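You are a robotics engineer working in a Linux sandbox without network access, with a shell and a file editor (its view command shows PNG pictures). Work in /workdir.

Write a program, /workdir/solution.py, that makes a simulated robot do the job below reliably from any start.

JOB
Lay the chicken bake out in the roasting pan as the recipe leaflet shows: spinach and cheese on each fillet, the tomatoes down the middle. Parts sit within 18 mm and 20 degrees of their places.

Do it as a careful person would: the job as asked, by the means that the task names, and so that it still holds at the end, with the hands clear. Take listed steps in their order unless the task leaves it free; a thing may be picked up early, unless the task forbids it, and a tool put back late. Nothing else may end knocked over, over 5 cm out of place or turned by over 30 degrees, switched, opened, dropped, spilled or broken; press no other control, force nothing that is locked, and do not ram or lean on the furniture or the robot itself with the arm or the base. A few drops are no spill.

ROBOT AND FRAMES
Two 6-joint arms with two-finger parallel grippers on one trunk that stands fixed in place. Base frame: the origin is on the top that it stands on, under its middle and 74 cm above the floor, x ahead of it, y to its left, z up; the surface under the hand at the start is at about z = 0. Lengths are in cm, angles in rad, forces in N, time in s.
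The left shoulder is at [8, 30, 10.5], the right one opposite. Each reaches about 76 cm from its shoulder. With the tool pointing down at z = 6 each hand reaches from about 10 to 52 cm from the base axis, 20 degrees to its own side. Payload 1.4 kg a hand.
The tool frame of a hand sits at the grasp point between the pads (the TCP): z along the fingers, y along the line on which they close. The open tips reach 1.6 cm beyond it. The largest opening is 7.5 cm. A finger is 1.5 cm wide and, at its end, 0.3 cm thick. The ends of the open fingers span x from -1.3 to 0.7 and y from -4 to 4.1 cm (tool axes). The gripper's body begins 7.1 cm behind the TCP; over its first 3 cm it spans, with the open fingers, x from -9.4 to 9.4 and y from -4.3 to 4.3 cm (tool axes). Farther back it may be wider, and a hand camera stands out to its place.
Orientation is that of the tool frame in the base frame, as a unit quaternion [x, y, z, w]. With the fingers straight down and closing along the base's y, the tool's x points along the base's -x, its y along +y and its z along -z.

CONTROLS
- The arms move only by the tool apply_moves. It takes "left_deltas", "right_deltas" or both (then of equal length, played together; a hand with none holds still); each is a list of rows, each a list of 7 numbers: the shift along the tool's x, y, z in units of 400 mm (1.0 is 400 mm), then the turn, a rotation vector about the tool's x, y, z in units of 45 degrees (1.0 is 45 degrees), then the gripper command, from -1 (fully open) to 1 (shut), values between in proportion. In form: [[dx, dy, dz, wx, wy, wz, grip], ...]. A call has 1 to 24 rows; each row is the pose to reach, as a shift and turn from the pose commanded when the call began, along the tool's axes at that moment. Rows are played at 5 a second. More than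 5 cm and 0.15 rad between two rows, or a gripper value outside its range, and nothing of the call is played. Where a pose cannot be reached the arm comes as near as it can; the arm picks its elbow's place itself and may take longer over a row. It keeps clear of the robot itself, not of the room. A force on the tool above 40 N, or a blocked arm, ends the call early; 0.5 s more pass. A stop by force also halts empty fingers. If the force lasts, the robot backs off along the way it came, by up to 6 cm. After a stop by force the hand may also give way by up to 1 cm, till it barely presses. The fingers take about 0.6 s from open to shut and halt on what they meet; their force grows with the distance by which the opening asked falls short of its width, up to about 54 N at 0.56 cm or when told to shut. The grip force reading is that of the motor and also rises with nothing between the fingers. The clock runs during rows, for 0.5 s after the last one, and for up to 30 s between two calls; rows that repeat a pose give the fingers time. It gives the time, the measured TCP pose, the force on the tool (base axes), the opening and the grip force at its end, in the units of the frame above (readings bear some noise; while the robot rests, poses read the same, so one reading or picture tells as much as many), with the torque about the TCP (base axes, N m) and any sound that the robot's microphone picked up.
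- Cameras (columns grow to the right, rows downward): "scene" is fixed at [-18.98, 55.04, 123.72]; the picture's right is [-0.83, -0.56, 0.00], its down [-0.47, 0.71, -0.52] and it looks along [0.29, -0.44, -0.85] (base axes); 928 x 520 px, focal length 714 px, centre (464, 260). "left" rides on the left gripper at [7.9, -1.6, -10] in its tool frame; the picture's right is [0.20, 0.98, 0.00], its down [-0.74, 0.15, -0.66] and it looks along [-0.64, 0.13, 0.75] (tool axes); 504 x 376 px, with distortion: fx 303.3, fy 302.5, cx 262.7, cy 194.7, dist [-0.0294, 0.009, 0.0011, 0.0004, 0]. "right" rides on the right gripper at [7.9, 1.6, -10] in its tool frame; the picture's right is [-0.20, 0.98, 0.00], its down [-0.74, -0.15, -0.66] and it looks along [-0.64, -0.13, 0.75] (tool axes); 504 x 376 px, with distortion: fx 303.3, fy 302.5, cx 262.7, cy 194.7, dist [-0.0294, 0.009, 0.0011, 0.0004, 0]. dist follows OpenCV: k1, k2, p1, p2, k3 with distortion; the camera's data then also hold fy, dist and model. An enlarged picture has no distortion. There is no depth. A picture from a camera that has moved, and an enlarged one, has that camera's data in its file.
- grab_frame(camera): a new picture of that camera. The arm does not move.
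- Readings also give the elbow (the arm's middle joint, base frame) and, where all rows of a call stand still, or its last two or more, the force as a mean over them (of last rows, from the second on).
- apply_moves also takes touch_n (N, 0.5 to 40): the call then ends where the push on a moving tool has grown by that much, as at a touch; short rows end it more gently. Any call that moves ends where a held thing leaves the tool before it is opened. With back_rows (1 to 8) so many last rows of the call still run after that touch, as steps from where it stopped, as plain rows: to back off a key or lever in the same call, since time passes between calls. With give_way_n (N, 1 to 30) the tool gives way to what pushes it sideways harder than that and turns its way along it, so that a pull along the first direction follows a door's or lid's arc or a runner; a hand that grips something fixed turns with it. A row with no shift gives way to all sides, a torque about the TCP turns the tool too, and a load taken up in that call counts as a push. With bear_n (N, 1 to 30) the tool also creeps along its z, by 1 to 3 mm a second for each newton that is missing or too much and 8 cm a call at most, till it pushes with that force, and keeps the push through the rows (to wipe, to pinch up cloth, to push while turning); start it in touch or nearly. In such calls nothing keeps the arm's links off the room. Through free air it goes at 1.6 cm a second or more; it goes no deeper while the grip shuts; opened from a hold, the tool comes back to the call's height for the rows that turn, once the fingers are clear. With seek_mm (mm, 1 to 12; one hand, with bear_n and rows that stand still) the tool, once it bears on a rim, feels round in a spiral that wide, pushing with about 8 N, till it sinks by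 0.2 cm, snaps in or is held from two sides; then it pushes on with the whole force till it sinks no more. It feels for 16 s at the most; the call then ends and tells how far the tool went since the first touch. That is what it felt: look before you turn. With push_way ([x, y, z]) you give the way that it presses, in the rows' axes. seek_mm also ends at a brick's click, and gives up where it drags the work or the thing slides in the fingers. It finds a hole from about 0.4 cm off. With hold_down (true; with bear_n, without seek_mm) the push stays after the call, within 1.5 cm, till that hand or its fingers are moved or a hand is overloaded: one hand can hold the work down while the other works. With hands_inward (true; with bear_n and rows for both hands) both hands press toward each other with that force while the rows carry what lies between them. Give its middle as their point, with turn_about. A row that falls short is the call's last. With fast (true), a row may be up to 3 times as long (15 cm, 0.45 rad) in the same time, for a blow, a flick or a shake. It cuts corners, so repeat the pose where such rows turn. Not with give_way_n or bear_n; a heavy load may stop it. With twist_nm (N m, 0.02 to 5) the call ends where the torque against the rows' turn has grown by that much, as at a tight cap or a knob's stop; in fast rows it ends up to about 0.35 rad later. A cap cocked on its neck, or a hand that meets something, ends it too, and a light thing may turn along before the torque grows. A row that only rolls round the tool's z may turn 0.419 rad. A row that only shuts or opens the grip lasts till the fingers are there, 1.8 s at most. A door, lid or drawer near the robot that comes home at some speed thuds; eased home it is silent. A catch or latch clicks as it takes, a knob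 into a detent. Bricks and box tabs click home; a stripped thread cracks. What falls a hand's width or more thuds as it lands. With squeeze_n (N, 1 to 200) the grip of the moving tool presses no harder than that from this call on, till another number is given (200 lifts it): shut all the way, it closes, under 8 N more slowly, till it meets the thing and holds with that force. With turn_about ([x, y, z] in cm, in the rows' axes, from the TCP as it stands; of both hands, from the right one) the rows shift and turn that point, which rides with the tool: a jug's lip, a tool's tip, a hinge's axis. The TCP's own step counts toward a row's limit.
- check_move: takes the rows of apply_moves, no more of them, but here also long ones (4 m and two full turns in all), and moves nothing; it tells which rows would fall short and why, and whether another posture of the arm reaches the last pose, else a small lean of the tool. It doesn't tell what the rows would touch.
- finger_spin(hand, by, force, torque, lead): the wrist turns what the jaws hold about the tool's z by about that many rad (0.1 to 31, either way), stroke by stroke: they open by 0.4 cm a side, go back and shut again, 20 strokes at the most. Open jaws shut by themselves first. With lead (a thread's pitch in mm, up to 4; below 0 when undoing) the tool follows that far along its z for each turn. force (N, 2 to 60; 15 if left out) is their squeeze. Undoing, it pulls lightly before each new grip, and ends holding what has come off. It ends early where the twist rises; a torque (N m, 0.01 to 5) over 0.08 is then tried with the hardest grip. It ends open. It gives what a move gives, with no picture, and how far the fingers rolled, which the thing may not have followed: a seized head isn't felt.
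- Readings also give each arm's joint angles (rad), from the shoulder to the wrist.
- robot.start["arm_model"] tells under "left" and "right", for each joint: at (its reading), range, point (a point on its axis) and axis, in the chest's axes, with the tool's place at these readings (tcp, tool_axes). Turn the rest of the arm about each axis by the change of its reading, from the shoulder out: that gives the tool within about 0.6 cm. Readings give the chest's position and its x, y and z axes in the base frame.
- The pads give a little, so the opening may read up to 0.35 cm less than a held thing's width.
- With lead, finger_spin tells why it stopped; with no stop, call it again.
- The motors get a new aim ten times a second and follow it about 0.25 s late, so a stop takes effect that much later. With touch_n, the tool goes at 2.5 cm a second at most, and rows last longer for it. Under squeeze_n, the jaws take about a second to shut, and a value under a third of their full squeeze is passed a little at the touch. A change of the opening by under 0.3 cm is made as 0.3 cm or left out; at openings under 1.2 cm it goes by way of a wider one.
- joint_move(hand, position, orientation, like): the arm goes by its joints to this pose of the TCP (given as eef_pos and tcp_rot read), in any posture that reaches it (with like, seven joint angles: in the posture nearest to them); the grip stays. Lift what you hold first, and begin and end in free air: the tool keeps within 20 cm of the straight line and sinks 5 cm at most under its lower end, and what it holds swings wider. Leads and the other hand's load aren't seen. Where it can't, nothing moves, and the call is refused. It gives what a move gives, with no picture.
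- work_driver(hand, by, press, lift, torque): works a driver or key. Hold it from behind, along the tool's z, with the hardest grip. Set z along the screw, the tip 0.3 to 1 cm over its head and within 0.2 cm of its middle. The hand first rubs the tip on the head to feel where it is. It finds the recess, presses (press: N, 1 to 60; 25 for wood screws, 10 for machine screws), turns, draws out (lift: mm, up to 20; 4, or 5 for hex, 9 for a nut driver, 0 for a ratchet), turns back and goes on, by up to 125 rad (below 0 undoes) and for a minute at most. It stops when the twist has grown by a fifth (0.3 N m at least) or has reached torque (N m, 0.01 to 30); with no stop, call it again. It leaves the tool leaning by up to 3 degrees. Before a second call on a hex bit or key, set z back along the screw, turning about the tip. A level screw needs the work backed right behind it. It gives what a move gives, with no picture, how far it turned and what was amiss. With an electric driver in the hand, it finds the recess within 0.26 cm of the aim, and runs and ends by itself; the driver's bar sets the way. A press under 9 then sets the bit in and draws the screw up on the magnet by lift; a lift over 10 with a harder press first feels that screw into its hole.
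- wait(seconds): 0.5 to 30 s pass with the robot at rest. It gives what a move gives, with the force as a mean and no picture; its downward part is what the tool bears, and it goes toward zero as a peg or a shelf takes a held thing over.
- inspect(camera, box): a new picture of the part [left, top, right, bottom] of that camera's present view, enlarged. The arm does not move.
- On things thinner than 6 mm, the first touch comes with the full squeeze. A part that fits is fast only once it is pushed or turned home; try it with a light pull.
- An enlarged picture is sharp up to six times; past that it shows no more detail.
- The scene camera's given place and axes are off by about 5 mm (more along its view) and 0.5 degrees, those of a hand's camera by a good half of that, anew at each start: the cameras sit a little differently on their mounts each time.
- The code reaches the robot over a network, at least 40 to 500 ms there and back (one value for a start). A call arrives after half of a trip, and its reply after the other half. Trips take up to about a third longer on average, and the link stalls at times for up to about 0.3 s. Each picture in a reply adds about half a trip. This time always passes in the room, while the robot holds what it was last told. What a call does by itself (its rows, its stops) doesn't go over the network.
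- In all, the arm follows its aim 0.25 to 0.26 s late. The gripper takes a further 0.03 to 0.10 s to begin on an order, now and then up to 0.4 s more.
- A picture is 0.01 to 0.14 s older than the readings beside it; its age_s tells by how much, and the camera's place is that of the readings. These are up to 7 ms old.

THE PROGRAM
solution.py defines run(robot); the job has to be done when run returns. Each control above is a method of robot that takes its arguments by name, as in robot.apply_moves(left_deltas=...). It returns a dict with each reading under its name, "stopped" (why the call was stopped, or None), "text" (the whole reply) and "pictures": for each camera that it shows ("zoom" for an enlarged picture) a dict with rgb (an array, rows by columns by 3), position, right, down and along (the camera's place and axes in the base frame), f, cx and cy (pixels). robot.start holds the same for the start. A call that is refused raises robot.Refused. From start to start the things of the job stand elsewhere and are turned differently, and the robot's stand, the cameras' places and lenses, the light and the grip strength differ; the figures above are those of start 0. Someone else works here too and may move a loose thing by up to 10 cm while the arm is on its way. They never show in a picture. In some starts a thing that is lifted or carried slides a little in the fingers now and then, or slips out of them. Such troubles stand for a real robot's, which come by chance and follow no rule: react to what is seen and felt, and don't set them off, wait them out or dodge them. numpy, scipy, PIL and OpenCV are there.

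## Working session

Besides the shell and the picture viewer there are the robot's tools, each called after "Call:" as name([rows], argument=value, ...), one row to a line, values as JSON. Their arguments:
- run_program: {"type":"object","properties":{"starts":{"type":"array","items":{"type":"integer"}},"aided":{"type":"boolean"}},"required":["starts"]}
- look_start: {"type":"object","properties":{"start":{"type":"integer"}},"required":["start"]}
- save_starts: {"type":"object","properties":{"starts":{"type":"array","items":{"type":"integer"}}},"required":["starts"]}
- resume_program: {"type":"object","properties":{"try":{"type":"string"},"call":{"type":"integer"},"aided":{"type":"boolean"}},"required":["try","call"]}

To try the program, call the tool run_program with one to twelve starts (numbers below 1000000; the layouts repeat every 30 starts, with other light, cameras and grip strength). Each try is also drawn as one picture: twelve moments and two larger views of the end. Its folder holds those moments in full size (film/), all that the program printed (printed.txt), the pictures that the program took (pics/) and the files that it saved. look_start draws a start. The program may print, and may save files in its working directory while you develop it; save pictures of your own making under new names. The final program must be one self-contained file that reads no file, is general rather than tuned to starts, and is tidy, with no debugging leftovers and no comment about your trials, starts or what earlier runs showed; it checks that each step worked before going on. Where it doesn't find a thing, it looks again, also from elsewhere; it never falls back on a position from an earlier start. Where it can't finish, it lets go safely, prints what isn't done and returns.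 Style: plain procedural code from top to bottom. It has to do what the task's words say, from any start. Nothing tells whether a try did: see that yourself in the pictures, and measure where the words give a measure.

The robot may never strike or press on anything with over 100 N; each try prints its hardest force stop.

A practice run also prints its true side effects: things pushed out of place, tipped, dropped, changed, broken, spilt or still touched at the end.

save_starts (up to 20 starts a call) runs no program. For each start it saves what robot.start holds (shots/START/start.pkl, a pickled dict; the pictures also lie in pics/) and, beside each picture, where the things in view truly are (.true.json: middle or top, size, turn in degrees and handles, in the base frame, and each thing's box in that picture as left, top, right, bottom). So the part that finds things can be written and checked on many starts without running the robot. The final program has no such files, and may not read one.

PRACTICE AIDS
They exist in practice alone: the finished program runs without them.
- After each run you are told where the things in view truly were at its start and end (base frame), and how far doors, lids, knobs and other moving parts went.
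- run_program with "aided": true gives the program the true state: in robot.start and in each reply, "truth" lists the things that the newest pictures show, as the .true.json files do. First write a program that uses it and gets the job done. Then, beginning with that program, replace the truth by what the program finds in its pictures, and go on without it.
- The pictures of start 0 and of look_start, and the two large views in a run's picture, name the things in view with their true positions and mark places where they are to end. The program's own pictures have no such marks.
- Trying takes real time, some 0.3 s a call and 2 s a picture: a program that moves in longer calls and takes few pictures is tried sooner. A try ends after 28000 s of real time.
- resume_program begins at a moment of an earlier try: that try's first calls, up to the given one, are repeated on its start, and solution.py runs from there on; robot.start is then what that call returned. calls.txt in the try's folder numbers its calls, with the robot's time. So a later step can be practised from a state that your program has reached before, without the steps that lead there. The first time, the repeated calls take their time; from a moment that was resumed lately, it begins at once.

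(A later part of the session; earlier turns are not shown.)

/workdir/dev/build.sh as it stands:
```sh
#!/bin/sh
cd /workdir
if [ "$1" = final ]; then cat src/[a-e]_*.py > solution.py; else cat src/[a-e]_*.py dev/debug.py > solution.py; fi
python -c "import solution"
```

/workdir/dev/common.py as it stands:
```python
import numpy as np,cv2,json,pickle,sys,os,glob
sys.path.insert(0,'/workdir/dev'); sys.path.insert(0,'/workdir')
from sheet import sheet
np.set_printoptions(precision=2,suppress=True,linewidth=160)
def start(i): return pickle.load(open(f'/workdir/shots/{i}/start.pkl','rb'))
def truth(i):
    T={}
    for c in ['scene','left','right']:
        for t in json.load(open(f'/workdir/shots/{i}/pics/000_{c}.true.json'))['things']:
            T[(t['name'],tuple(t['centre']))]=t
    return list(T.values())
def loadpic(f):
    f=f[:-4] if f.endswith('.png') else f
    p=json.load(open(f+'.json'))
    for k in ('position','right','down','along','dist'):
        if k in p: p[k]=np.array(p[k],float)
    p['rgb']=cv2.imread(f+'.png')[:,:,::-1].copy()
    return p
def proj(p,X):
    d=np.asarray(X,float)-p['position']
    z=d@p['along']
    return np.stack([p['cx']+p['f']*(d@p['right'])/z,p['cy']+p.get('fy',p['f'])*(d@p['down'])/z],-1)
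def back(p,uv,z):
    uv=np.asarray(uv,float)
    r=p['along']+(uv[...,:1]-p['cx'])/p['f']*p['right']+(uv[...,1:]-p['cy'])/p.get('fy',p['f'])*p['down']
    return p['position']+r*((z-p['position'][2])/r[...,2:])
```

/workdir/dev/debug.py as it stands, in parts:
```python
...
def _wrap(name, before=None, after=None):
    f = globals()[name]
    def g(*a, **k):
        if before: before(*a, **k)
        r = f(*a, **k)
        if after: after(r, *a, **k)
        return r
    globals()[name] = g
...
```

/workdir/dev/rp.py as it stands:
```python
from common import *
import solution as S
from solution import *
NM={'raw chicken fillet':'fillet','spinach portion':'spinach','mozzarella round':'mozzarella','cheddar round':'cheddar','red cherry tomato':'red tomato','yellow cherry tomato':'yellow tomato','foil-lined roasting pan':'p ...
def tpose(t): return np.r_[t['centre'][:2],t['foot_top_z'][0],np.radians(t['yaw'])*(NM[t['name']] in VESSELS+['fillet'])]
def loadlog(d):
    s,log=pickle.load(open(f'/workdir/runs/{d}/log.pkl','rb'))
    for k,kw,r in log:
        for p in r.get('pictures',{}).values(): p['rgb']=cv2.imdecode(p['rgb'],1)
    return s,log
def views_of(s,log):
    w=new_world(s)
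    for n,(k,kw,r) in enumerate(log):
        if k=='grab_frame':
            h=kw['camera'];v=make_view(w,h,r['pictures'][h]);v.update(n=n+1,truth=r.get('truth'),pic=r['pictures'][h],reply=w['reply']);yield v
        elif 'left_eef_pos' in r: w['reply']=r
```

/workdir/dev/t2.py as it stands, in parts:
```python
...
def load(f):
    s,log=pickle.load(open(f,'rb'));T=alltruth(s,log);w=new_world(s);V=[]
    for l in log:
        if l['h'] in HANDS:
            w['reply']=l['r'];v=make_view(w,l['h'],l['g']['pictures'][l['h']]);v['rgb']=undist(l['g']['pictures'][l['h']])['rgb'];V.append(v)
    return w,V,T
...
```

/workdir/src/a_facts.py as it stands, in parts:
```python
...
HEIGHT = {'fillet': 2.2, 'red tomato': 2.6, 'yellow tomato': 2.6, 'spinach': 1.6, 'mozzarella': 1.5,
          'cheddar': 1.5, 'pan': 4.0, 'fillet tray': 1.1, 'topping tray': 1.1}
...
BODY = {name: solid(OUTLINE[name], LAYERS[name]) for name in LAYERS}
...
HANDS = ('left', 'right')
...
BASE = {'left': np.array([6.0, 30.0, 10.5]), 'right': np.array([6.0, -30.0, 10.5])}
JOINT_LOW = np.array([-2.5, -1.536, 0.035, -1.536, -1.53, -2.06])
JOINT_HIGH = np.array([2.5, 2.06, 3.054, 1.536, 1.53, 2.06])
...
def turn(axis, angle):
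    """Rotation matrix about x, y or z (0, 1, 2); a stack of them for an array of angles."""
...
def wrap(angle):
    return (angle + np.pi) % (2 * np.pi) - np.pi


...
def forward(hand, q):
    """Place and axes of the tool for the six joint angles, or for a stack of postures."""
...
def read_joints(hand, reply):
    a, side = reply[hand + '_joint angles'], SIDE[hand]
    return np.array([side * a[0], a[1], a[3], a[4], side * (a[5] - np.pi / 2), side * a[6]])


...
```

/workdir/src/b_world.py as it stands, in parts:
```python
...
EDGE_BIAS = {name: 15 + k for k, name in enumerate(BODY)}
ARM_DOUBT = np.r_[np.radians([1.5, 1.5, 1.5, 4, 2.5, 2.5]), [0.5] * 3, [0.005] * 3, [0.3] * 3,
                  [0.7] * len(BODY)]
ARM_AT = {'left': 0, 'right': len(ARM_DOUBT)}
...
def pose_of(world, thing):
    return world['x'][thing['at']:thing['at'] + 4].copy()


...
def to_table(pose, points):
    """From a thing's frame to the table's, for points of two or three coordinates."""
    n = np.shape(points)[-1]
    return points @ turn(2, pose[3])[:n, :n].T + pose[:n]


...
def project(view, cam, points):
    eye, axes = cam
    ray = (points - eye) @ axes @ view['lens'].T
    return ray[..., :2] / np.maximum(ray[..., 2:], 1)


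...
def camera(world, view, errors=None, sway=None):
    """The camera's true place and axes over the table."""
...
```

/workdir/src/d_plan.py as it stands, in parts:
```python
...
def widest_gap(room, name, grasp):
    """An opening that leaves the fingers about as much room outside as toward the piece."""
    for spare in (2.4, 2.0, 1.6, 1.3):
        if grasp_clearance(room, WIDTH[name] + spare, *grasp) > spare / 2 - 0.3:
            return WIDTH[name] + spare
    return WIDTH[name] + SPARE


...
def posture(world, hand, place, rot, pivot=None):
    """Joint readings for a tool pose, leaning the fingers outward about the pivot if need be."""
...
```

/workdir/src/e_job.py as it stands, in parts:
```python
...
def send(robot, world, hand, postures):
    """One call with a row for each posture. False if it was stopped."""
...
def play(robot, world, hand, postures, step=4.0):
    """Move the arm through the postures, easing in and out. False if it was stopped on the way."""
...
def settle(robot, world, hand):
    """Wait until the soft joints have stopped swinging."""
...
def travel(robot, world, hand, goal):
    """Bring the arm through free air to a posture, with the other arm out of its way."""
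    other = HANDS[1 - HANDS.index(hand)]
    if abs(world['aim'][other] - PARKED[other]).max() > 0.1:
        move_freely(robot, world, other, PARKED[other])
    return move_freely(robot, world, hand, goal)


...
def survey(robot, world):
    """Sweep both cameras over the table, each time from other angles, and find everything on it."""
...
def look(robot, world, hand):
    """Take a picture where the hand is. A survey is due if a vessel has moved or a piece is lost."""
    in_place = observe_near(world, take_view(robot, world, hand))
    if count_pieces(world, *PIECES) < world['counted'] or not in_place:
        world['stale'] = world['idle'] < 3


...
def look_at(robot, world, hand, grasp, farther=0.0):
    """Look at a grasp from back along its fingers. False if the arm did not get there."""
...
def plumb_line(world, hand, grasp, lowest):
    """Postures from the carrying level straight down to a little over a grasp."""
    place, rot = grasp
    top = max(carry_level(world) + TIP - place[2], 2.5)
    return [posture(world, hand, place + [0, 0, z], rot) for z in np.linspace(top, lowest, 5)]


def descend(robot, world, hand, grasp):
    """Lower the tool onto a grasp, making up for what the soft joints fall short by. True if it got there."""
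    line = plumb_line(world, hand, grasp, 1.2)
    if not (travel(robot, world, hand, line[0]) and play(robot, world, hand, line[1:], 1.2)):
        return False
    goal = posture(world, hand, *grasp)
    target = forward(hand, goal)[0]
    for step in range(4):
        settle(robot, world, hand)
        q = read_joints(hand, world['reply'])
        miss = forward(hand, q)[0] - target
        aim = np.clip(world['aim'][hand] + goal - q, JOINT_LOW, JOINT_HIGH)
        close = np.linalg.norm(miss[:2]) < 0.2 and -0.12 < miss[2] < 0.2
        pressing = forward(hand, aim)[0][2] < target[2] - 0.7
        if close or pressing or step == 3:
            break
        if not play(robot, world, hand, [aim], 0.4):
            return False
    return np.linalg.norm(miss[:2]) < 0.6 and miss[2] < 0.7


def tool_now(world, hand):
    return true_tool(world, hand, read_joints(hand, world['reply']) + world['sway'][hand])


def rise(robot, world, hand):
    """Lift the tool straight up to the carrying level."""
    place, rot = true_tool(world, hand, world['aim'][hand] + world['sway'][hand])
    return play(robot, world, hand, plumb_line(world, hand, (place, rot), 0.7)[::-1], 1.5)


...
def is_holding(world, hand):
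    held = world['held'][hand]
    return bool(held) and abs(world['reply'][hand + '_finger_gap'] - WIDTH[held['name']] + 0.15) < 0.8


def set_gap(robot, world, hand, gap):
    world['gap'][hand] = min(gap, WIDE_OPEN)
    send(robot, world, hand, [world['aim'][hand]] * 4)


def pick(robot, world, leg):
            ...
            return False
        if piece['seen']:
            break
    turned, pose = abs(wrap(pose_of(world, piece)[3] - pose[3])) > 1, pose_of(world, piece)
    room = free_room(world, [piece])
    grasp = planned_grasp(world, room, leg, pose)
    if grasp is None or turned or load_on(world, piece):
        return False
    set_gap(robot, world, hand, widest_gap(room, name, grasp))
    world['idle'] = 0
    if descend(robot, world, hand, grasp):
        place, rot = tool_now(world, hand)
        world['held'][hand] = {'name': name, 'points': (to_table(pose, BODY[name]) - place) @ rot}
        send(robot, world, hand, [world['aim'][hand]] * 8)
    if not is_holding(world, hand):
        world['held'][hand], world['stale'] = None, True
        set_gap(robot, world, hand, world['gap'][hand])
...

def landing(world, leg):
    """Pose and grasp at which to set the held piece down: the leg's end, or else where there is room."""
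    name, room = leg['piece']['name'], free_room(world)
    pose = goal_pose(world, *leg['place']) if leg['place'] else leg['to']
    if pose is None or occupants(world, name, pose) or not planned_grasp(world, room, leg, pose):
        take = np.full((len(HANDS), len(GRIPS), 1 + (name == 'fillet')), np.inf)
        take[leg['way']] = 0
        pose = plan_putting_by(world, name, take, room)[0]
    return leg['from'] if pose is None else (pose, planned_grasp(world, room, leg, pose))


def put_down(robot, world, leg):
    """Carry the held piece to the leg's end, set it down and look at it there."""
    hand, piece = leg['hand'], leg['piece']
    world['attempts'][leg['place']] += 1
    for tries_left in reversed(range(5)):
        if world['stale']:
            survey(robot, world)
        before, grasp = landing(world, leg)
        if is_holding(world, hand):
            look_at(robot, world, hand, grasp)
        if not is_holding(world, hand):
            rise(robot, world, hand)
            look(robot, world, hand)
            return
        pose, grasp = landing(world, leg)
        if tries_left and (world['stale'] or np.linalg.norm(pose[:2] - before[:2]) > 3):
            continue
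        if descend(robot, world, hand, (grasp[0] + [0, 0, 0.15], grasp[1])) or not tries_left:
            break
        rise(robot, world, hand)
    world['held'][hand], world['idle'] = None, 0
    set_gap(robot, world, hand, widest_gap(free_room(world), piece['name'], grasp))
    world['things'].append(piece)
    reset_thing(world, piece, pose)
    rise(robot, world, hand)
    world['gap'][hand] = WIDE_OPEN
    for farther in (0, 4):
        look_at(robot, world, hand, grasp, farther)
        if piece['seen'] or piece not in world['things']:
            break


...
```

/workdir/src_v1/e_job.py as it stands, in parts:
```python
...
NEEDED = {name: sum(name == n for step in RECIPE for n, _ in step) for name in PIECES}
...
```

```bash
            odd = [l for l in out.get('text', '').split('\n') if l and not l.startswith(('left', 'right', 'chest', 'time_s', 'taken'))]
            if out.get('stopped') or odd: _p('  !! call', s.n, k, out.get('stopped'), odd); _EV['stop' if out.get('stopped') else 'note'] += 1
            return out
        return call
def _wrap(name, before=None, after=None):
    f = globals()[name]
    def g(*a, **k):
        if before: before(*a, **k)
        r = f(*a, **k)
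        if after: after(r, *a, **k)
        return r
    globals()[name] = g
def _tp(t): return np.r_[t['centre'][:2], t['foot_top_z'][0], np.radians(t['yaw'])]
def _err(rb, w, t):
    p = pose_of(w, t); c = [_tp(x) for x in rb.truth or [] if _NM.get(x['name']) == t['name']]
    if not c: return '-'
    b = min(c, key=lambda x: np.linalg.norm(x[:3] - p[:3])); d = p - b
    return '%s%s' % (d[:3].round(1), ' %.0f' % np.degrees(wrap(d[3])) if t['name'] == 'fillet' else '')
def _things(w): return '; '.join('%s %.1f %.1f %.1f%s (%d/%d)' % (t['name'][:5], *pose_of(w, t)[:3], ' %.0f' % np.degrees(wrap(pose_of(w, t)[3])) if t['name'] in VESSELS + ['fillet'] else '', t['seen'], t['missed']) for t in w['things'])
def _sv(r, rb, w):
    _S['w'] = w; _EV['survey'] += 1
    _p('SURVEY call', rb.n, 'n', w['counted'], _things(w), 'leaflet', w['leaflet'], *[np.degrees(arm_errors(w, h)[:6]).round(1) for h in HANDS])
_wrap('survey', before=lambda rb, w: rb.truths.clear(), after=_sv)
def _leg(rb, w, leg):
    _EV['leg'] += 1; _EV['relay'] += not leg['place']
    _p('LEG call', rb.n, 't', w['reply']['time_s'], leg['piece']['name'], pose_of(w, leg['piece']), '->', leg['to'], leg['hand'], 'tilt %.0f rise %.1f' % (np.degrees(GRIPS[leg['way'][1]][0]), GRIPS[leg['way'][1]][1]), leg['place'] or 'RELAY')
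def _picked(r, rb, w, leg):
    _EV['nopick'] += not r
    _p('  pick', r, 'gap', w['reply'][leg['hand'] + '_finger_gap'], 'seen', leg['piece']['seen'], 'err', _err(rb, w, leg['piece']))
_wrap('pick', before=_leg, after=_picked)
_wrap('put_down', after=lambda r, rb, w, leg: _p('  put', (pose_of(w, leg['piece']) - leg['to']), 'seen', leg['piece']['seen'], 'known', leg['piece'] in w['things'], 'err', _err(rb, w, leg['piece'])))
def _ds(r, rb, w, h, g):
    f = w['reply'][h + '_wrist_force']; _EV['nodesc'] += not r; _S['fz'] = max(_S.get('fz', 0), f[2])
    _p('  descend', r, 'calls', rb.n - w['n0'], 'miss', tool_now(w, h)[0] - g[0], 'aim dz %.2f' % (forward(h, w['aim'][h])[0] - forward(h, read_joints(h, w['reply']))[0])[2], 'force', f, 'gap %.1f' % w['gap'][h], 'q', w['aim'][h])
_wrap('descend', before=lambda rb, w, *a: w.update(n0=rb.n), after=_ds)
def _diff(r, rb, w, h):
    gone = [t for t in w['pre'] if t not in w['things']]; new = [t for t in w['things'] if t not in w['pre']]
    if gone or new or w['stale']:
        _EV['gone'] += len(gone); _EV['new'] += len(new)
        _p('  LOOK call', rb.n, 'gone', [(t['name'], pose_of(w, t), _err(rb, w, t)) for t in gone], 'new', [(t['name'], pose_of(w, t), _err(rb, w, t)) for t in new], 'stale', w['stale'], [t['name'] for t in things_named(w, *VESSELS) if t['missed']])
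_wrap('look', before=lambda rb, w, h: w.update(pre=list(w['things'])), after=_diff)
def _verdict(rb):
    T = {}
    for tr in rb.truths:
        for t in tr:
            if t['name'] in _NM: T[_NM[t['name']], tuple(np.round(t['centre'], 1))] = _tp(t)
    pans = [p for (n, _), p in T.items() if n == 'pan']
    if not pans: return 'no truth'
    pan = pans[-1]; out = []; worst = ang = 0
    for name, spot in PLACES:
        g = np.r_[to_table(pan, np.array(spot, float)), {'spinach': 2.6, 'mozzarella': 4.2, 'cheddar': 4.2}.get(name, .4)]
        c = [p for (n, _), p in T.items() if n == name]
        if not c: out.append(name + ' unseen'); continue
        b = min(c, key=lambda p: np.linalg.norm(p[:3] - g)); d = np.linalg.norm(b[:3] - g); a = abs(np.degrees(wrap(b[3] - pan[3]))) * (name == 'fillet')
        if d > 1.8 or a > 20: out.append('%s %s off %.1f %.0f' % (name, spot, d, a))
        else: worst = max(worst, d); ang = max(ang, a)
    return '%s worst %.1f cm %.0f deg' % (out or 'OK', worst, ang)
_run = run
def run(robot):
    spy = _Spy(robot); t = _tm.process_time()
    try: _run(spy)
    finally:
        _p('VERDICT', _verdict(spy), dict(+_EV), 'fz %.0f' % _S.get('fz', 0), 'cpu', round(_tm.process_time() - t)); print(_OUT[-1])
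        open('trace.txt', 'w').write('\n'.join(_OUT) + '\n')
        _pk.dump((robot.start, _LOG), open('log.pkl', 'wb'))
E
dev/build.sh; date
```

```text
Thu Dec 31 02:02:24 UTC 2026
```

Call:
run_program(starts=[16], aided=true)

```text
start 16: the program ran to its end; ended at 1509 s after 830 calls; force stops 0; side effects: none; picture: runs/011_start16/film.png
truly, at the start (base frame, cm): foil-lined roasting pan middle [37.3, 3.0, 2.0], turned -90.0 degrees; raw chicken fillet middle [40.0, 39.4, 1.5], turned 8.0 degrees; spinach portion middle [47.3, -20.3, 1.2], turned -90.0 degrees; mozzarella round middle [47.3, -27.7, 1.2], turned -90.0 degrees; red cherry tomato middle [33.8, -33.8, 1.7], turned -6.0 degrees; raw chicken fillet middle [41.9, 30.6, 1.5], turned -164.0 degrees; spinach portion middle [40.6, -20.3, 1.2], turned -40.0 degrees; cheddar round middle [33.9, -27.7, 1.2], turned -90.0 degrees; yellow cherry tomato middle [47.3, -34.7, 1.7], turned -90.0 degrees; spinach portion middle [33.9, -20.3, 1.2], turned 10.0 degrees; cheddar round middle [17.1, -25.9, 0.8], turned 132.0 degrees; yellow cherry tomato middle [38.6, -33.4, 1.7], turned -164.0 degrees; raw chicken fillet middle [26.4, 27.1, 1.5], turned -2.0 degrees; spinach portion middle [27.2, -20.3, 1.2], turned 60.0 degrees; mozzarella round middle [40.6, -27.7, 1.2], turned -90.0 degrees; red cherry tomato middle [25.1, -33.4, 1.7], turned -125.0 degrees
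truly, at the end (base frame, cm): foil-lined roasting pan middle [37.3, 3.0, 2.0], turned -90.0 degrees; raw chicken fillet middle [43.0, -3.3, 1.5], turned -89.0 degrees; spinach portion middle [32.0, 9.6, 3.4], turned -78.0 degrees; mozzarella round middle [42.9, 10.0, 5.0], turned -42.0 degrees; red cherry tomato middle [37.5, 12.4, 1.7], turned 31.0 degrees; raw chicken fillet middle [31.8, 9.7, 1.5], turned -90.0 degrees; spinach portion middle [42.6, -3.2, 3.4], turned 57.0 degrees; cheddar round middle [42.6, -3.4, 5.0], turned -175.0 degrees; yellow cherry tomato middle [37.3, -0.5, 1.7], turned -114.0 degrees; raw chicken fillet middle [42.7, 9.6, 1.5], turned -89.0 degrees; spinach portion middle [32.1, -3.2, 3.4], turned 21.0 degrees; cheddar round middle [31.7, 9.5, 5.0], turned 106.0 degrees; yellow cherry tomato middle [37.4, 6.5, 1.7], turned 3.0 degrees; raw chicken fillet middle [32.1, -3.3, 1.5], turned -88.0 degrees; spinach portion middle [42.8, 9.9, 3.4], turned 148.0 degrees; mozzarella round middle [31.9, -3.3, 5.0], turned -54.0 degrees
The chicken bake is laid out.
VERDICT ['red tomato (9.9, 0) off 19.3 0'] worst 0.5 cm 2 deg {'survey': 3, 'leg': 18, 'relay': 1, 'nopick': 1} fz 9 cpu 93
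```

```bash
cd /workdir; cut -c1-200 runs/011_start16/trace.txt; grep SURVEY runs/011_start16/trace.txt | tail -1
```

```text
SURVEY call 110 n 16 pan 37.3 3.2 -0.0 -90 (15/0); fille 34.2 33.7 -0.0 -78 (15/0); toppi 37.3 -27.5 -0.0 -90 (13/0); fille 39.8 39.5 0.4 8 (9/0); fille 26.6 36.6 0.4 16 (7/0); fille 26.2 27.3 0.4 -2 
LEG call 110 t 169.1 fillet [26.59 36.61  0.43  0.29] -> [42.76  9.67  0.4  -1.57] left tilt 0 rise 0.3 ('fillet', (-6.5, 5.5))
  descend True calls 5 miss [-0.12  0.02 -0.  ] aim dz -0.04 force [-0.7, -0.7, 1.8] gap 7.2 q [0.34 0.02 2.22 0.86 0.05 0.04]
  pick True gap 4.69 seen 1 err [-0.1  0.1  0. ] 0
  descend True calls 5 miss [-0.16  0.08 -0.08] aim dz -0.02 force [2.0, -1.2, 2.7] gap 7.2 q [-0.58  0.69  1.31  1.1   0.03  0.96]
  put [-0.31 -0.24  0.02 -0.  ] seen 1 known True err [-0.3 -0.2  0. ] -1
LEG call 135 t 227.5 fillet [26.28 27.28  0.42  6.25] -> [31.82 -3.36  0.4  -1.57] left tilt 0 rise 0.3 ('fillet', (6.5, -5.5))
  descend True calls 5 miss [ 0.13 -0.05  0.02] aim dz -0.14 force [0.5, -0.1, 2.4] gap 7.2 q [-0.09 -0.03  2.27  0.85  0.05 -0.09]
  pick True gap 4.66 seen 1 err [-0.1  0.2  0. ] -0
  descend True calls 9 miss [-0.09  0.12  0.03] aim dz -0.24 force [0.6, -3.7, 6.4] gap 7.2 q [-0.97  0.76  1.18  1.14  0.03  0.58]
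  put [0.   0.   0.03 0.03] seen 1 known True err [-0.4 -0.1  0. ] -0
LEG call 164 t 280.2 fillet [39.88 39.53  0.39  0.14] -> [42.83 -3.33  0.4  -1.57] left tilt 15 rise 0.3 ('fillet', (6.5, 5.5))
  descend True calls 5 miss [ 0.05  0.06 -0.05] aim dz -0.03 force [0.3, 0.7, 1.2] gap 7.2 q [0.31 0.26 1.92 0.65 0.09 0.12]
  pick True gap 4.66 seen 1 err [-0.1  0.1 -0. ] 0
  descend True calls 7 miss [ 0.   -0.07  0.01] aim dz 0.37 force [6.1, -5.4, 0.2] gap 7.2 q [-0.72  0.85  0.97  1.07  0.25  0.79]
  put [0.07 0.07 0.01 0.01] seen 1 known True err [-0.1  0.   0. ] -0
LEG call 191 t 330.8 fillet [41.84 30.83  0.36  3.44] -> [25.55 33.37  0.4  -1.35] left tilt 0 rise 0.3 RELAY
  descend True calls 5 miss [-0.14  0.03  0.  ] aim dz -0.13 force [-0.2, 0.4, 1.7] gap 7.2 q [ 0.08  0.52  1.57  1.01  0.04 -0.25]
  pick True gap 4.66 seen 1 err [-0.1  0.2 -0. ] 1
  descend True calls 6 miss [-0.01  0.06  0.09] aim dz -0.11 force [-0.3, 0.7, 0.7] gap 7.2 q [ 0.44 -0.22  2.43  0.89  0.05 -1.38]
  put [-0.12  0.25  0.02 -0.01] seen 1 known True err [-0.2  0.1  0. ] 0
LEG call 217 t 380.0 fillet [25.43 33.62  0.42 -1.36] -> [31.78  9.64  0.4  -1.57] left tilt 0 rise 0.3 ('fillet', (-6.5, -5.5))
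  descend True calls 6 miss [-0.01  0.07  0.06] aim dz -0.07 force [1.3, -0.6, 0.9] gap 7.2 q [-0.01 -0.22  2.42  0.89  0.05  1.34]
  pick True gap 4.62 seen 1 err [-0.1  0.1  0. ] -0
  descend True calls 5 miss [-0.16 -0.05  0.07] aim dz -0.19 force [0.0, -0.7, 2.2] gap 7.2 q [-0.76  0.36  1.8   0.94  0.04  0.78]
  put [-0.23 -0.16  0.01 -0.01] seen 1 known True err [-0.3 -0.2  0. ] -0
LEG call 244 t 432.4 red tomato [ 33.88 -33.79   0.39  -0.  ] -> [37.28 13.07  0.4  -1.57] right tilt 25 rise 0.3 ('red tomato', (-9.9, 0))
  descend True calls 5 miss [ 0.06  0.03 -0.12] aim dz -0.01 force [0.7, 1.0, 1.6] gap 4.9 q [-0.11 -0.    2.28  0.54  0.05  0.07]
  pick True gap 2.75 seen 1 err [ 0.1  0.  -0. ]
  descend True calls 5 miss [0.03 0.06 0.14] aim dz -0.21 force [-0.2, 0.2, 2.5] gap 4.9 q [0.92 1.02 0.73 1.12 0.21 0.44]
  put [ 0.27  0.04  0.01 -0.  ] seen 1 known True err [0.  0.7 0. ]
LEG call 273 t 490.8 yellow tomato [ 38.67 -33.37   0.4   -0.  ] -> [37.28  6.46  0.4  -1.57] right tilt -5 rise 0.3 ('yellow tomato', (-3.3, 0))
  descend True calls 6 miss [-0.11 -0.07 -0.09] aim dz -0.29 force [-0.4, 0.7, 1.7] gap 4.9 q [-0.11  0.65  1.42  1.29 -0.01  0.08]
  pick True gap 2.68 seen 1 err [ 0.1  0.  -0. ]
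  descend True calls 5 miss [ 0.02 -0.05 -0.01] aim dz -0.14 force [0.1, 0.2, 2.0] gap 4.9 q [ 0.93  0.94  0.87  1.41  0.08 -1.83]
  put [-0.08 -0.03  0.    0.  ] seen 1 known True err [-0.2 -0.1  0. ]
LEG call 300 t 545.6 yellow tomato [ 47.35 -34.66   0.39   0.  ] -> [37.33 -0.14  0.4  -1.57] right tilt 5 rise 0.3 ('yellow tomato', (3.3, 0))
  descend True calls 5 miss [ 0.09 -0.14 -0.1 ] aim dz -0.26 force [-0.9, 0.8, 1.2] gap 4.9 q [-0.12  0.83  1.07  1.27  0.    0.08]
  pick False gap 4.88 seen 1 err [ 0.1  0.  -0. ]
SURVEY call 425 n 16 pan 37.2 3.1 -0.0 -90 (13/0); fille 34.1 33.7 -0.1 -77 (16/0); toppi 37.2 -27.5 -0.1 -90 (9/0); red t 25.1 -33.4 0.4 (3/0); spina 33.9 -20.4 0.4 (8/0); spina 40.6 -20.3 0.4 (8/0);
LEG call 425 t 753.9 yellow tomato [ 39.36 -32.98   0.39   0.  ] -> [37.24 -0.17  0.4  -1.57] right tilt 5 rise 0.3 ('yellow tomato', (3.3, 0))
  descend True calls 5 miss [-0.08  0.   -0.09] aim dz -0.28 force [-0.9, -0.5, 1.8] gap 4.9 q [-0.05  0.49  1.64  1.06 -0.03 -0.49]
  pick True gap 2.66 seen 1 err [ 0.  -0.1  0. ]
  descend True calls 9 miss [-0.13 -0.13 -0.13] aim dz 0.09 force [1.9, 2.7, 0.1] gap 4.9 q [0.68 0.85 1.   1.33 0.06 0.67]
  put [-0.07 -0.18 -0.01 -0.  ] seen 1 known True err [-0.1  0.1 -0. ]
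LEG call 455 t 823.9 red tomato [ 25.09 -33.39   0.43  -0.  ] -> [37.27 -6.77  0.4  -1.57] right tilt 0 rise 0.3 ('red tomato', (9.9, 0))
  descend True calls 6 miss [ 0.04 -0.11  0.14] aim dz -0.20 force [-0.2, 1.0, 1.7] gap 4.5 q [-0.13  0.06  2.19  1.    0.   -0.15]
  pick True gap 2.64 seen 1 err [-12.4 -45.8   0. ]
  descend True calls 9 miss [ 0.21  0.04 -0.01] aim dz 0.14 force [-0.8, -0.6, -2.5] gap 4.5 q [0.56 0.77 1.15 1.32 0.01 0.33]
  put [0.24 0.08 0.01 0.  ] seen 1 known True err [  0.  -19.1   0. ]
LEG call 486 t 879.1 spinach [ 27.21 -20.41   0.42  -0.  ] -> [42.66  9.73  2.62 -1.57] left tilt -15 rise 0.3 ('spinach', (-6.5, 5.5))
  descend True calls 10 miss [ 0.18 -0.25  0.31] aim dz -0.77 force [-0.6, -3.4, 9.0] gap 5.9 q [-1.32  0.97  0.87  1.15 -0.19  2.02]
  pick True gap 3.98 seen 1 err [-0.5 -0.2  0. ]
  descend True calls 5 miss [0.06 0.1  0.05] aim dz -0.13 force [0.2, -1.3, 0.7] gap 5.9 q [-0.69  0.72  1.22  1.26 -0.19  1.15]
  put [ 0.11  0.3  -0.05  0.  ] seen 1 known True err [-0.   0.1 -0. ]
LEG call 520 t 949.6 spinach [ 33.88 -20.39   0.38  -0.  ] -> [31.96 -3.3   2.73 -1.57] right tilt 0 rise 0.3 ('spinach', (6.5, -5.5))
  descend True calls 5 miss [-0.18  0.08 -0.07] aim dz -0.27 force [-1.3, -0.4, 2.1] gap 5.9 q [ 0.32  0.43  1.74  1.08  0.   -0.12]
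  pick True gap 3.98 seen 1 err [-0.  -0.1 -0. ]
  descend True calls 5 miss [-0.05  0.05 -0.12] aim dz -0.13 force [0.4, 1.0, 1.8] gap 5.9 q [0.73 0.68 1.23 1.34 0.   0.08]
  put [ 0.17  0.16 -0.1   0.  ] seen 1 known True err [0.  0.1 0. ]
LEG call 547 t 1004.7 spinach [ 40.6  -20.34   0.36   0.  ] -> [42.9  -3.21  2.59 -1.56] right tilt -5 rise 0.3 ('spinach', (6.5, 5.5))
  descend True calls 5 miss [ 0.08 -0.03 -0.1 ] aim dz -0.22 force [-0.3, -0.2, 1.7] gap 6.3 q [ 0.32  0.74  1.26  1.33  0.05 -0.54]
  pick True gap 4.05 seen 1 err [-0. -0. -0.]
  descend True calls 6 miss [-0.14 -0.07 -0.08] aim dz -0.23 force [0.4, -0.5, 1.0] gap 6.3 q [ 0.71  0.8   1.05  1.38  0.08 -1.84]
  put [-0.29  0.07 -0.06  0.  ] seen 1 known True err [ 0.   0.1 -0.1]
LEG call 573 t 1052.4 spinach [ 47.24 -20.26   0.37   0.  ] -> [31.66  9.68  2.75 -1.56] right tilt 15 rise 0.3 ('spinach', (-6.5, -5.5))
  descend True calls 7 miss [ 0.12 -0.06  0.  ] aim dz -0.12 force [0.4, -0.5, 0.1] gap 5.9 q [ 0.21  0.67  1.34  1.   -0.11 -0.42]
  pick True gap 3.94 seen 1 err [-0.1  0.  -0. ]
  descend True calls 9 miss [ 0.01 -0.07 -0.24] aim dz 0.12 force [-1.4, -0.5, -1.2] gap 5.9 q [0.94 0.83 0.95 1.2  0.04 0.07]
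  put [ 0.02 -0.06 -0.05 -0.  ] seen 1 known True err [-0.3  0.   0.1]
LEG call 604 t 1108.2 mozzarella [ 47.24 -27.63   0.37   0.  ] -> [42.74  9.87  4.17 -1.56] right tilt 30 rise 0.3 ('mozzarella', (-6.5, 5.5))
  descend True calls 5 miss [ 0.11  0.1  -0.05] aim dz -0.18 force [0.2, -0.3, 0.9] gap 6.1 q [0.06 0.4  1.82 0.51 0.03 0.02]
  pick True gap 3.56 seen 1 err [-0.1  0.1 -0. ]
  descend True calls 6 miss [ 0.02  0.03 -0.06] aim dz -0.18 force [1.0, -0.1, 1.9] gap 6.1 q [ 0.78  0.89  0.85  0.98 -0.03 -0.08]
  put [-0.16  0.16 -0.05 -0.  ] seen 1 known True err [-0.3  0.  -0.1]
LEG call 630 t 1157.4 mozzarella [ 40.58 -27.69   0.38   0.  ] -> [31.98 -3.27  4.28 -1.56] right tilt 0 rise 0.3 ('mozzarella', (6.5, -5.5))
  descend True calls 5 miss [-0.04 -0.06 -0.1 ] aim dz -0.19 force [-4.7, -0.7, -0.2] gap 6.1 q [0.05 0.62 1.44 1.19 0.   0.03]
  pick True gap 3.48 seen 1 err [-0.  0. -0.]
  descend True calls 6 miss [-0.16  0.04  0.03] aim dz -0.14 force [-2.2, -1.7, 0.5] gap 6.1 q [0.73 0.67 1.18 1.39 0.   0.08]
  put [-0.27  0.    0.04 -0.  ] seen 1 known True err [-0.2  0.   0.1]
LEG call 656 t 1204.6 cheddar [ 33.93 -27.73   0.44   0.  ] -> [42.68 -3.22  4.05 -1.56] right tilt -5 rise 0.3 ('cheddar', (6.5, 5.5))
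  descend True calls 7 miss [ 0.17 -0.02  0.02] aim dz -0.11 force [-4.1, 0.4, -0.3] gap 6.1 q [ 0.06  0.45  1.71  1.17 -0.02  0.03]
  pick True gap 3.59 seen 1 err [ 0. -0.  0.]
  descend True calls 6 miss [-0.   -0.05  0.02] aim dz -0.10 force [-5.5, -1.4, -0.1] gap 6.1 q [ 0.47  0.74  1.1   1.38 -0.09  1.93]
  put [-0.04  0.14  0.19 -0.  ] seen 1 known True err [0.  0.3 0. ]
LEG call 684 t 1255.2 cheddar [ 17.01 -25.99   0.06   0.  ] -> [31.7   9.58  4.26 -1.57] right tilt -10 rise 0.3 ('cheddar', (-6.5, -5.5))
  descend True calls 6 miss [ 0.05 -0.08  0.  ] aim dz -0.06 force [0.5, 1.4, 1.6] gap 6.1 q [-0.02 -0.13  2.44  1.09 -0.11  0.59]
  pick True gap 3.52 seen 1 err [-0.1 -0.1  0.1]
  descend True calls 9 miss [-0.01  0.06 -0.07] aim dz -0.11 force [-3.8, -4.2, -1.6] gap 6.1 q [ 0.8   0.8   1.01  1.39 -0.16  1.83]
  put [-0.01  0.09  0.06  0.  ] seen 1 known True err [-0.   0.2  0.1]
SURVEY call 828 n 16 pan 37.3 3.1 0.0 -90 (16/0); fille 34.1 33.7 -0.1 -77 (13/0); toppi 37.4 -27.5 -0.1 -90 (15/0); fille 42.6 9.7 0.4 -89 (6/0); fille 32.2 -3.2 0.5 -88 (10/0); fille 43.0 -3.1 0.4 -
VERDICT ['red tomato (9.9, 0) off 19.3 0'] worst 0.5 cm 2 deg {'survey': 3, 'leg': 18, 'relay': 1, 'nopick': 1} fz 9 cpu 93
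SURVEY call 828 n 16 pan 37.3 3.1 0.0 -90 (16/0); fille 34.1 33.7 -0.1 -77 (13/0); toppi 37.4 -27.5 -0.1 -90 (15/0); fille 42.6 9.7 0.4 -89 (6/0); fille 32.2 -3.2 0.5 -88 (10/0); fille 43.0 -3.1 0.4 -88 (8/0); fille 31.7 9.7 0.6 -90 (13/0); red t 37.4 12.6 0.4 (9/0); yello 37.4 6.6 0.4 (13/0); yello 37.3 -0.4 0.4 (14/0); red t 37.6 -6.7 0.4 (10/0); spina 42.8 10.0 2.5 (1/0); spina 32.1 -3.2 2.7 (1/0); spina 42.6 -3.2 2.5 (1/0); spina 31.8 9.7 2.6 (1/0); mozza 42.8 10.2 4.0 (8/0); mozza 31.9 -3.3 4.1 (12/0); chedd 42.7 -3.2 4.1 (6/0); chedd 31.7 9.7 4.2 (4/0) leaflet [53.    4.75  0.    0.  ] [-1.   0.1 -0.1  2.5 -2.6  0.6] [ 0.4  0.7 -0.6 -6.7 -0.3  1.8]
```

View /workdir/runs/011_start16/film.png

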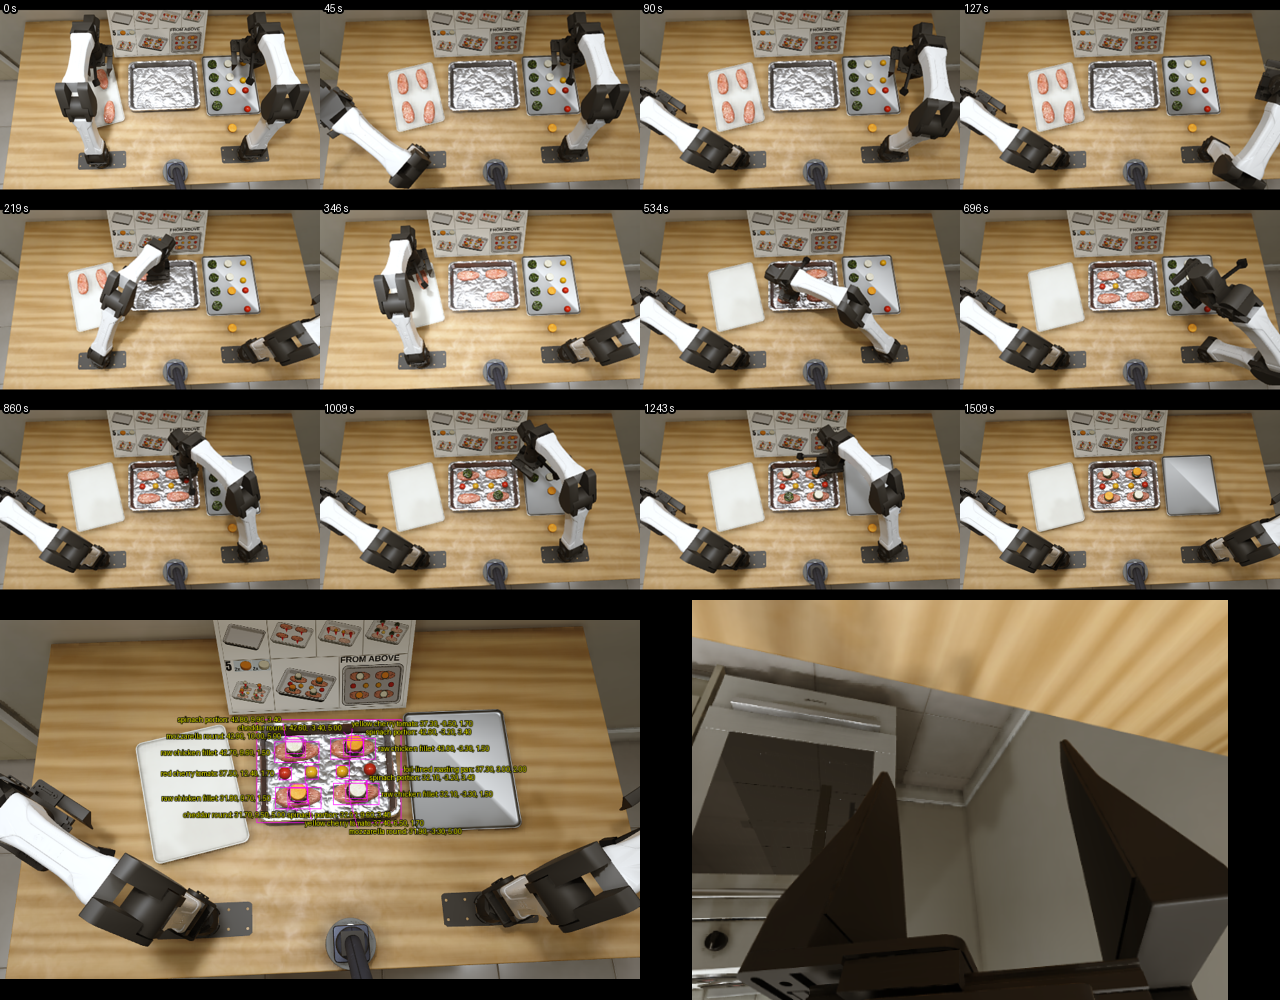

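```bash
cd /workdir && cat > dev/moves.py <<'E'
from rp import *
s,log=pickle.load(open(f'/workdir/runs/{sys.argv[1]}/log.pkl','rb'));a,b=int(sys.argv[2]),int(sys.argv[3]);name=sys.argv[4]
for n,(k,kw,r) in enumerate(log):
    if a<=n+1<=b:
        h=kw.get('camera') or ('left' if 'left_deltas' in kw else 'right' if 'right_deltas' in kw else h)
        print(n+1,k[:5],r.get('time_s'),r.get(h+'_eef_pos'),r.get(h+'_finger_gap'),r.get(h+'_wrist_force'),[t['centre'] for t in r.get('truth',[]) if name in t['name']])
E
python dev/moves.py 011_start16 300 314 yellow
cat > dev/t12b.py <<'E'
s=open('/workdir/dev/t12.py').read()
E
sed -i 's/^SP=\[x for v in V0.*/observe_table(w,V0)/; s/^        if v\[.n.\]>70.*//' dev/t12.py; python dev/t12.py 011_start16
cat > dev/t21.py <<'E'
from rp import *
from scipy.optimize import least_squares
x0,home,out=pickle.load(open(f'dev/cam_{sys.argv[1]}.pkl','rb'))
def grav(h,q):
    t,R=forward(h,q);com=t+R@[-3.5,0,-10]-BASE[h];rad=np.array([np.cos(q[0]),np.sin(q[0]),0]);rc=com@rad
    r1=2;r2=r1+26.4*np.sin(q[1]);r3=r2+25.22*np.sin(q[1]+q[2]-.24)
    t3=(rc-r3);t2=(rc-r2)+1.0*(r3-r2)*.8;t1=(rc-r1)+1.0*((r3-r2)*.8+r2-r1)+.8*(r2-r1)
    return np.array([t1/100,t2/50,t3/10,np.sin(q[4])])
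for h in HANDS:
    O=[o for o in out if o[1]==h and sum(len(f[2]) for f in o[5])>30]
    D=[(o[2],grav(h,o[2]),np.vstack([to_table(f[1],f[2]) for f in o[5]]),np.vstack([f[3] for f in o[5]]),np.vstack([f[4] for f in o[5]]),np.concatenate([[EDGE_BIAS[f[0]]]*len(f[2]) for f in o[5]]),{'lens':o[6],'hand':h,'q':o[2]}) for o in O]
    w={'home':home};n=24;print(h,len(D));G0=grav(h,home[h])
    k=np.array([o[2][2]<1.45 or o[2][2]>1.8 for o in O])
    for mode in ('','g','s','c','p','f','gs','gspf'):
        def res(x):
            R=[]
            for q,g,X,E,N,B,v in D:
                sw=np.zeros(6)
                if 'g' in mode: sw[1:5]+=x[n:n+4]*(g-G0)
                if 's' in mode: sw+=x[n+4:n+10]*(q-home[h])
                if 'c' in mode: sw+=x[n+4:n+10]*(np.sin(q)-np.sin(home[h]))+x[n+10:n+16]*(np.cos(q)-np.cos(home[h]))
                eye,ax=camera(w,v,x[:n],sw);vv=v
                if 'p' in mode:
                    Q=Rotation.from_rotvec([x[n+16],x[n+17],0]).as_matrix();eye=BASE[h]+Q@(eye-BASE[h]);ax=Q@ax
                if 'f' in mode: vv={'lens':v['lens']*[[1+x[n+18],1,1],[1,1+x[n+18],1],[1,1,1]]}
                R.append(((project(vv,(eye,ax),X)-E)*N).sum(1)+x[B])
            return R
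        sd=np.r_[ARM_DOUBT,[.03]*4,[.03]*12,[.01]*3]
        r=least_squares(lambda x:np.r_[np.concatenate(res(x))/3,x/sd],np.r_[x0[ARM_AT[h]:ARM_AT[h]+n],np.zeros(19)],loss='soft_l1',f_scale=.4,x_scale=sd,max_nfev=10);x=r.x;R=res(x)
        m=np.array([np.mean(abs(a)) for a in R])
        print(' %4s'%mode,'survey %.2f work %.2f worst %.1f'%(np.mean(m[~k]),np.mean(m[k]),m.max()),np.degrees(x[:6]).round(1),x[6:9].round(1),np.degrees(x[n:][x[n:]!=0]).round(1))
E
timeout 500 python dev/t21.py 011_start16
```

```text
300 grab_ None None None None [[47.3, -34.7, 1.7], [37.4, 6.5, 1.7]]
301 apply 551.3 [46.77, -16.27, 8.59] 7.48 [-4.8, -2.6, -2.3] [[47.3, -34.7, 1.7], [37.4, 6.5, 1.7]]
302 apply 555.8 [46.72, -34.27, 8.94] 7.48 [-1.1, 0.5, -2.0] [[47.3, -34.7, 1.7], [37.4, 6.5, 1.7]]
303 wait 557.0 [46.74, -34.26, 8.94] 7.48 [-1.6, 0.6, -1.3] [[47.3, -34.7, 1.7], [37.4, 6.5, 1.7]]
304 wait 558.3 [46.74, -34.27, 8.95] 7.48 [-2.4, 0.2, -1.0] [[47.3, -34.7, 1.7], [37.4, 6.5, 1.7]]
305 grab_ None None None None [[47.3, -34.7, 1.7], [37.4, 6.5, 1.7]]
306 apply 562.1 [46.78, -34.36, 8.94] 4.99 [-0.9, -0.1, 0.2] [[47.3, -34.7, 1.7], [37.4, 6.5, 1.7]]
307 apply 563.5 [47.0, -34.49, 8.42] 4.99 [-9.3, 1.2, -2.3] [[41.3, -33.4, 1.7], [37.4, 6.5, 1.7]]
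308 apply 565.8 [47.1, -34.39, 4.27] 4.99 [0.5, 0.1, 2.0] [[39.3, -32.9, 1.7], [37.4, 6.5, 1.7]]
309 wait 567.1 [47.14, -34.4, 4.25] 4.99 [0.0, -1.2, 1.5] [[39.3, -32.9, 1.7], [37.4, 6.5, 1.7]]
310 apply 569.4 [47.37, -34.57, 2.53] 4.99 [-0.9, -0.5, 0.3] [[39.3, -32.9, 1.7], [37.4, 6.5, 1.7]]
311 wait 570.6 [47.38, -34.56, 2.51] 4.99 [-0.9, 0.8, 1.2] [[39.3, -32.9, 1.7], [37.4, 6.5, 1.7]]
312 apply 575.8 [47.28, -34.6, 2.27] 0.0 [1.0, -0.1, 0.6] [[39.3, -32.9, 1.7], [37.4, 6.5, 1.7]]
313 apply 577.5 [47.26, -34.49, 2.26] 4.88 [3.2, -0.2, 0.1] [[39.3, -32.9, 1.7], [37.4, 6.5, 1.7]]
314 apply 579.8 [47.49, -34.52, 7.87] 4.88 [0.3, 0.0, -2.2] [[39.3, -32.9, 1.7], [37.4, 6.5, 1.7]]
left 47
      survey 1.01 work 1.54 worst 2.4 [-1.   0.6  0.2  2.  -2.4  0.6] [ 0.2 -0.  -0.5] []
    g survey 1.00 work 1.51 worst 2.6 [-1.1  0.2  1.   1.3 -2.5  0.5] [ 0.2 -0.1  0.5] [ 0.7 -0.2  1.3 -2.6]
    s survey 0.99 work 1.51 worst 2.4 [-1.1  1.  -1.2  3.  -2.4  0.6] [ 0.3 -0.  -0.1] [ 0.  -0.  -0.  -0.  -0.3 -0.2  0.1 -0.8 -1.1  0. ]
    c survey 0.98 work 1.47 worst 2.4 [-1.2  0.9 -1.3  3.1 -2.4  0.6] [ 0.3 -0.1 -0. ] [-0.  -0.  -0.   0.  -0.2 -0.3 -0.1  0.6 -1.5  0.1 -0.2 -1.1 -0.2  1.1  0.4 -0. ]
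    p survey 0.83 work 1.41 worst 2.3 [-0.9  1.   0.1  2.  -2.4  0.7] [-0.  -0.  -1.2] [-0.  -0.  -0.   0.  -0.  -0.   0.  -0.   0.  -0.  -0.   0.1 -1.5]
    f survey 1.01 work 1.54 worst 2.4 [-1.   0.6  0.3  2.  -2.4  0.6] [ 0.2 -0.  -0.5] [-0. -0.]
   gs survey 0.98 work 1.47 worst 2.5 [-1.2  0.5  0.4  1.5 -2.4  0.5] [ 0.3 -0.1  0.3] [-3.5  1.1  1.  -1.1 -0.3  2.7  0.2  0.  -1.3  0. ]
 gspf survey 0.79 work 1.33 worst 2.0 [-1.   1.4 -2.5  4.1 -2.3  0.7] [-0.  -0.  -0.5] [-0.2  0.9 -0.1 -0.9 -0.3 -0.   0.1 -1.7 -0.8  0.   0.   0.   0.  -0.  -0.   0.   0.2 -1.6  0.1]
right 62
      survey 1.27 work 1.97 worst 5.4 [-0.   1.6  0.3 -7.5 -0.9  1.4] [ 0.4 -0.2 -0.3] []
    g survey 1.26 work 1.84 worst 5.2 [ 0.   0.8 -0.1 -6.7 -0.8  1.4] [ 0.3 -0.2  0. ] [ 0.7  1.3  0.1 -1.4]
    s survey 1.25 work 1.80 worst 5.4 [ 0.1  0.7 -1.1 -5.8 -0.8  1.5] [ 0.2 -0.2  0.2] [ 0.   0.  -0.   0.  -0.1 -0.  -0.5 -1.5 -1.7 -0.1]
    c survey 1.21 work 1.59 worst 5.0 [ 0.2  0.4 -3.1 -4.1 -0.6  1.4] [-0.  -0.2  1.3] [ 0.  -0.   0.  -0.  -0.6 -0.7 -0.6  0.1 -4.1 -0.1 -0.3 -2.3  0.3  3.1  0.1 -0.1]
    p survey 1.18 work 1.72 worst 5.0 [-0.3  2.   0.5 -7.8 -1.   1.4] [ 0.1 -0.2 -1.2] [ 0.   0.   0.   0.   0.  -0.   0.  -0.2 -1.7]
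    f survey 1.24 work 1.98 worst 5.5 [-0.1  1.6  0.  -7.3 -0.9  1.4] [ 0.4 -0.2 -0.3] [0.5]
   gs survey 1.21 work 1.70 worst 5.4 [ 0.1  0.1 -1.  -5.8 -0.7  1.5] [ 0.1 -0.2  0.9] [-8.8  3.4  0.4 -0.1 -0.1  6.2 -0.5 -1.9 -3.4 -0.1]
 gspf survey 1.01 work 1.51 worst 5.0 [-0.2 -0.1 -2.6 -4.3 -0.8  1.3] [-0.2 -0.   0.5] [-4.9  1.3 -0.5 -0.5 -0.2  3.6 -0.3 -2.7 -1.1 -0.   0.   0.  -0.  -0.  -0.   0.  -0.8 -0.4  0.8]
```

```bash
cd /workdir && python - <<'E'
f='src/e_job.py';s=open(f).read()
a=s.index('def descend(');b=s.index('def tool_now(')
s=s[:a]+'''def hover(robot, world, hand, grasp, height):
    """Come straight down to a height over a grasp, and look from there. False if that was stopped."""
    line = plumb_line(world, hand, grasp, height)
    arrived = travel(robot, world, hand, line[0]) and play(robot, world, hand, line[1:], 1.5)
    look(robot, world, hand)
    return arrived


def lower(robot, world, hand, grasp):
    """Go on down to the grasp, making up for what the soft joints fall short by. True if it got there."""
    place, rot = grasp
    path = [posture(world, hand, np.r_[place[:2], z], rot) for z in (tool_now(world, hand)[0][2], place[2])]
    target = forward(hand, path[-1])[0]
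    for step in range(4):
        q = read_joints(hand, world['reply'])
        miss = forward(hand, q)[0] - target
        aims = np.clip(np.array(path) + world['aim'][hand] - q, JOINT_LOW, JOINT_HIGH)
        close = np.linalg.norm(miss[:2]) < 0.22 and -0.15 < miss[2] < 0.2
        pressing = step > 0 and forward(hand, aims[-1])[0][2] < target[2] - 0.6
        if close or pressing or step == 3:
            break
        if not play(robot, world, hand, aims, 0.6):
            return False
        settle(robot, world, hand)
        path = path[-1:]
    return np.linalg.norm(miss[:2]) < 0.6 and miss[2] < 0.7


def followed(grasp, before, after):
    """The grasp moved along with a small change in its piece's pose; None if the change is large."""
    shift, yaw = after[:3] - before[:3], wrap(after[3] - before[3])
    return (grasp[0] + shift, turn(2, yaw) @ grasp[1]) if np.linalg.norm(shift) < 1 and abs(yaw) < 0.15 else None


'''+s[b:]
a=s.index("    set_gap(robot, world, hand, widest_gap(room, name, grasp))");b=s.index("def landing(")
s=s[:a]+'''    world['gap'][hand] = widest_gap(room, name, grasp)
    arrived = hover(robot, world, hand, grasp, HEIGHT[name] + 0.7)
    exact, pose = followed(grasp, pose, pose_of(world, piece)), pose_of(world, piece)
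    if not arrived or not exact or piece not in world['things']:
        rise(robot, world, hand)
        return False
    world['idle'] = 0
    if lower(robot, world, hand, exact):
        place, rot = tool_now(world, hand)
        world['held'][hand] = {'name': name, 'points': (to_table(pose, BODY[name]) - place) @ rot}
        send(robot, world, hand, [world['aim'][hand]] * 8)
    holding = is_holding(world, hand)
    if not holding:
        world['held'][hand] = None
        set_gap(robot, world, hand, world['gap'][hand])
    rise(robot, world, hand)
    world['things'].remove(piece)
    leg['from'] = pose, exact
    if not holding:
        look_at(robot, world, hand, grasp, 4)
    return holding


'''+s[b:]
a=s.index("    for tries_left in reversed(range(5)):");b=s.index("    world['held'][hand], world['idle'] = None, 0")
s=s[:a]+'''    for tries_left in reversed(range(5)):
        if world['stale']:
            survey(robot, world)
        before, grasp = landing(world, leg)
        if is_holding(world, hand):
            look_at(robot, world, hand, grasp)
        pose, grasp = landing(world, leg)
        if tries_left and (world['stale'] or np.linalg.norm(pose[:2] - before[:2]) > 3):
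            continue
        if is_holding(world, hand):
            hover(robot, world, hand, grasp, 1.4)
        if not is_holding(world, hand):
            rise(robot, world, hand)
            look(robot, world, hand)
            return
        after = landing(world, leg)[0]
        exact = None if world['stale'] else followed(grasp, pose, after)
        if exact:
            pose, grasp = after, exact
        if (exact or not tries_left) and lower(robot, world, hand, (grasp[0] + [0, 0, 0.15], grasp[1])):
            break
        if tries_left:
            rise(robot, world, hand)
'''+s[b:]
open(f,'w').write(s)
f='dev/debug.py';s=open(f).read()
s=s.replace("_wrap('descend',","_wrap('lower',").replace("'  descend'","'  lower'")
s=s.replace("if d > 1.8 or a > 20:","if d > 1.8 and len({tuple(np.round(p[:2] / 3)) for p in c}) < NEEDED[name]: out.append(name + ' unlisted')\n        elif d > 1.8 or a > 20:")
open(f,'w').write(s)
E
dev/build.sh
```

```text
(no output)
```

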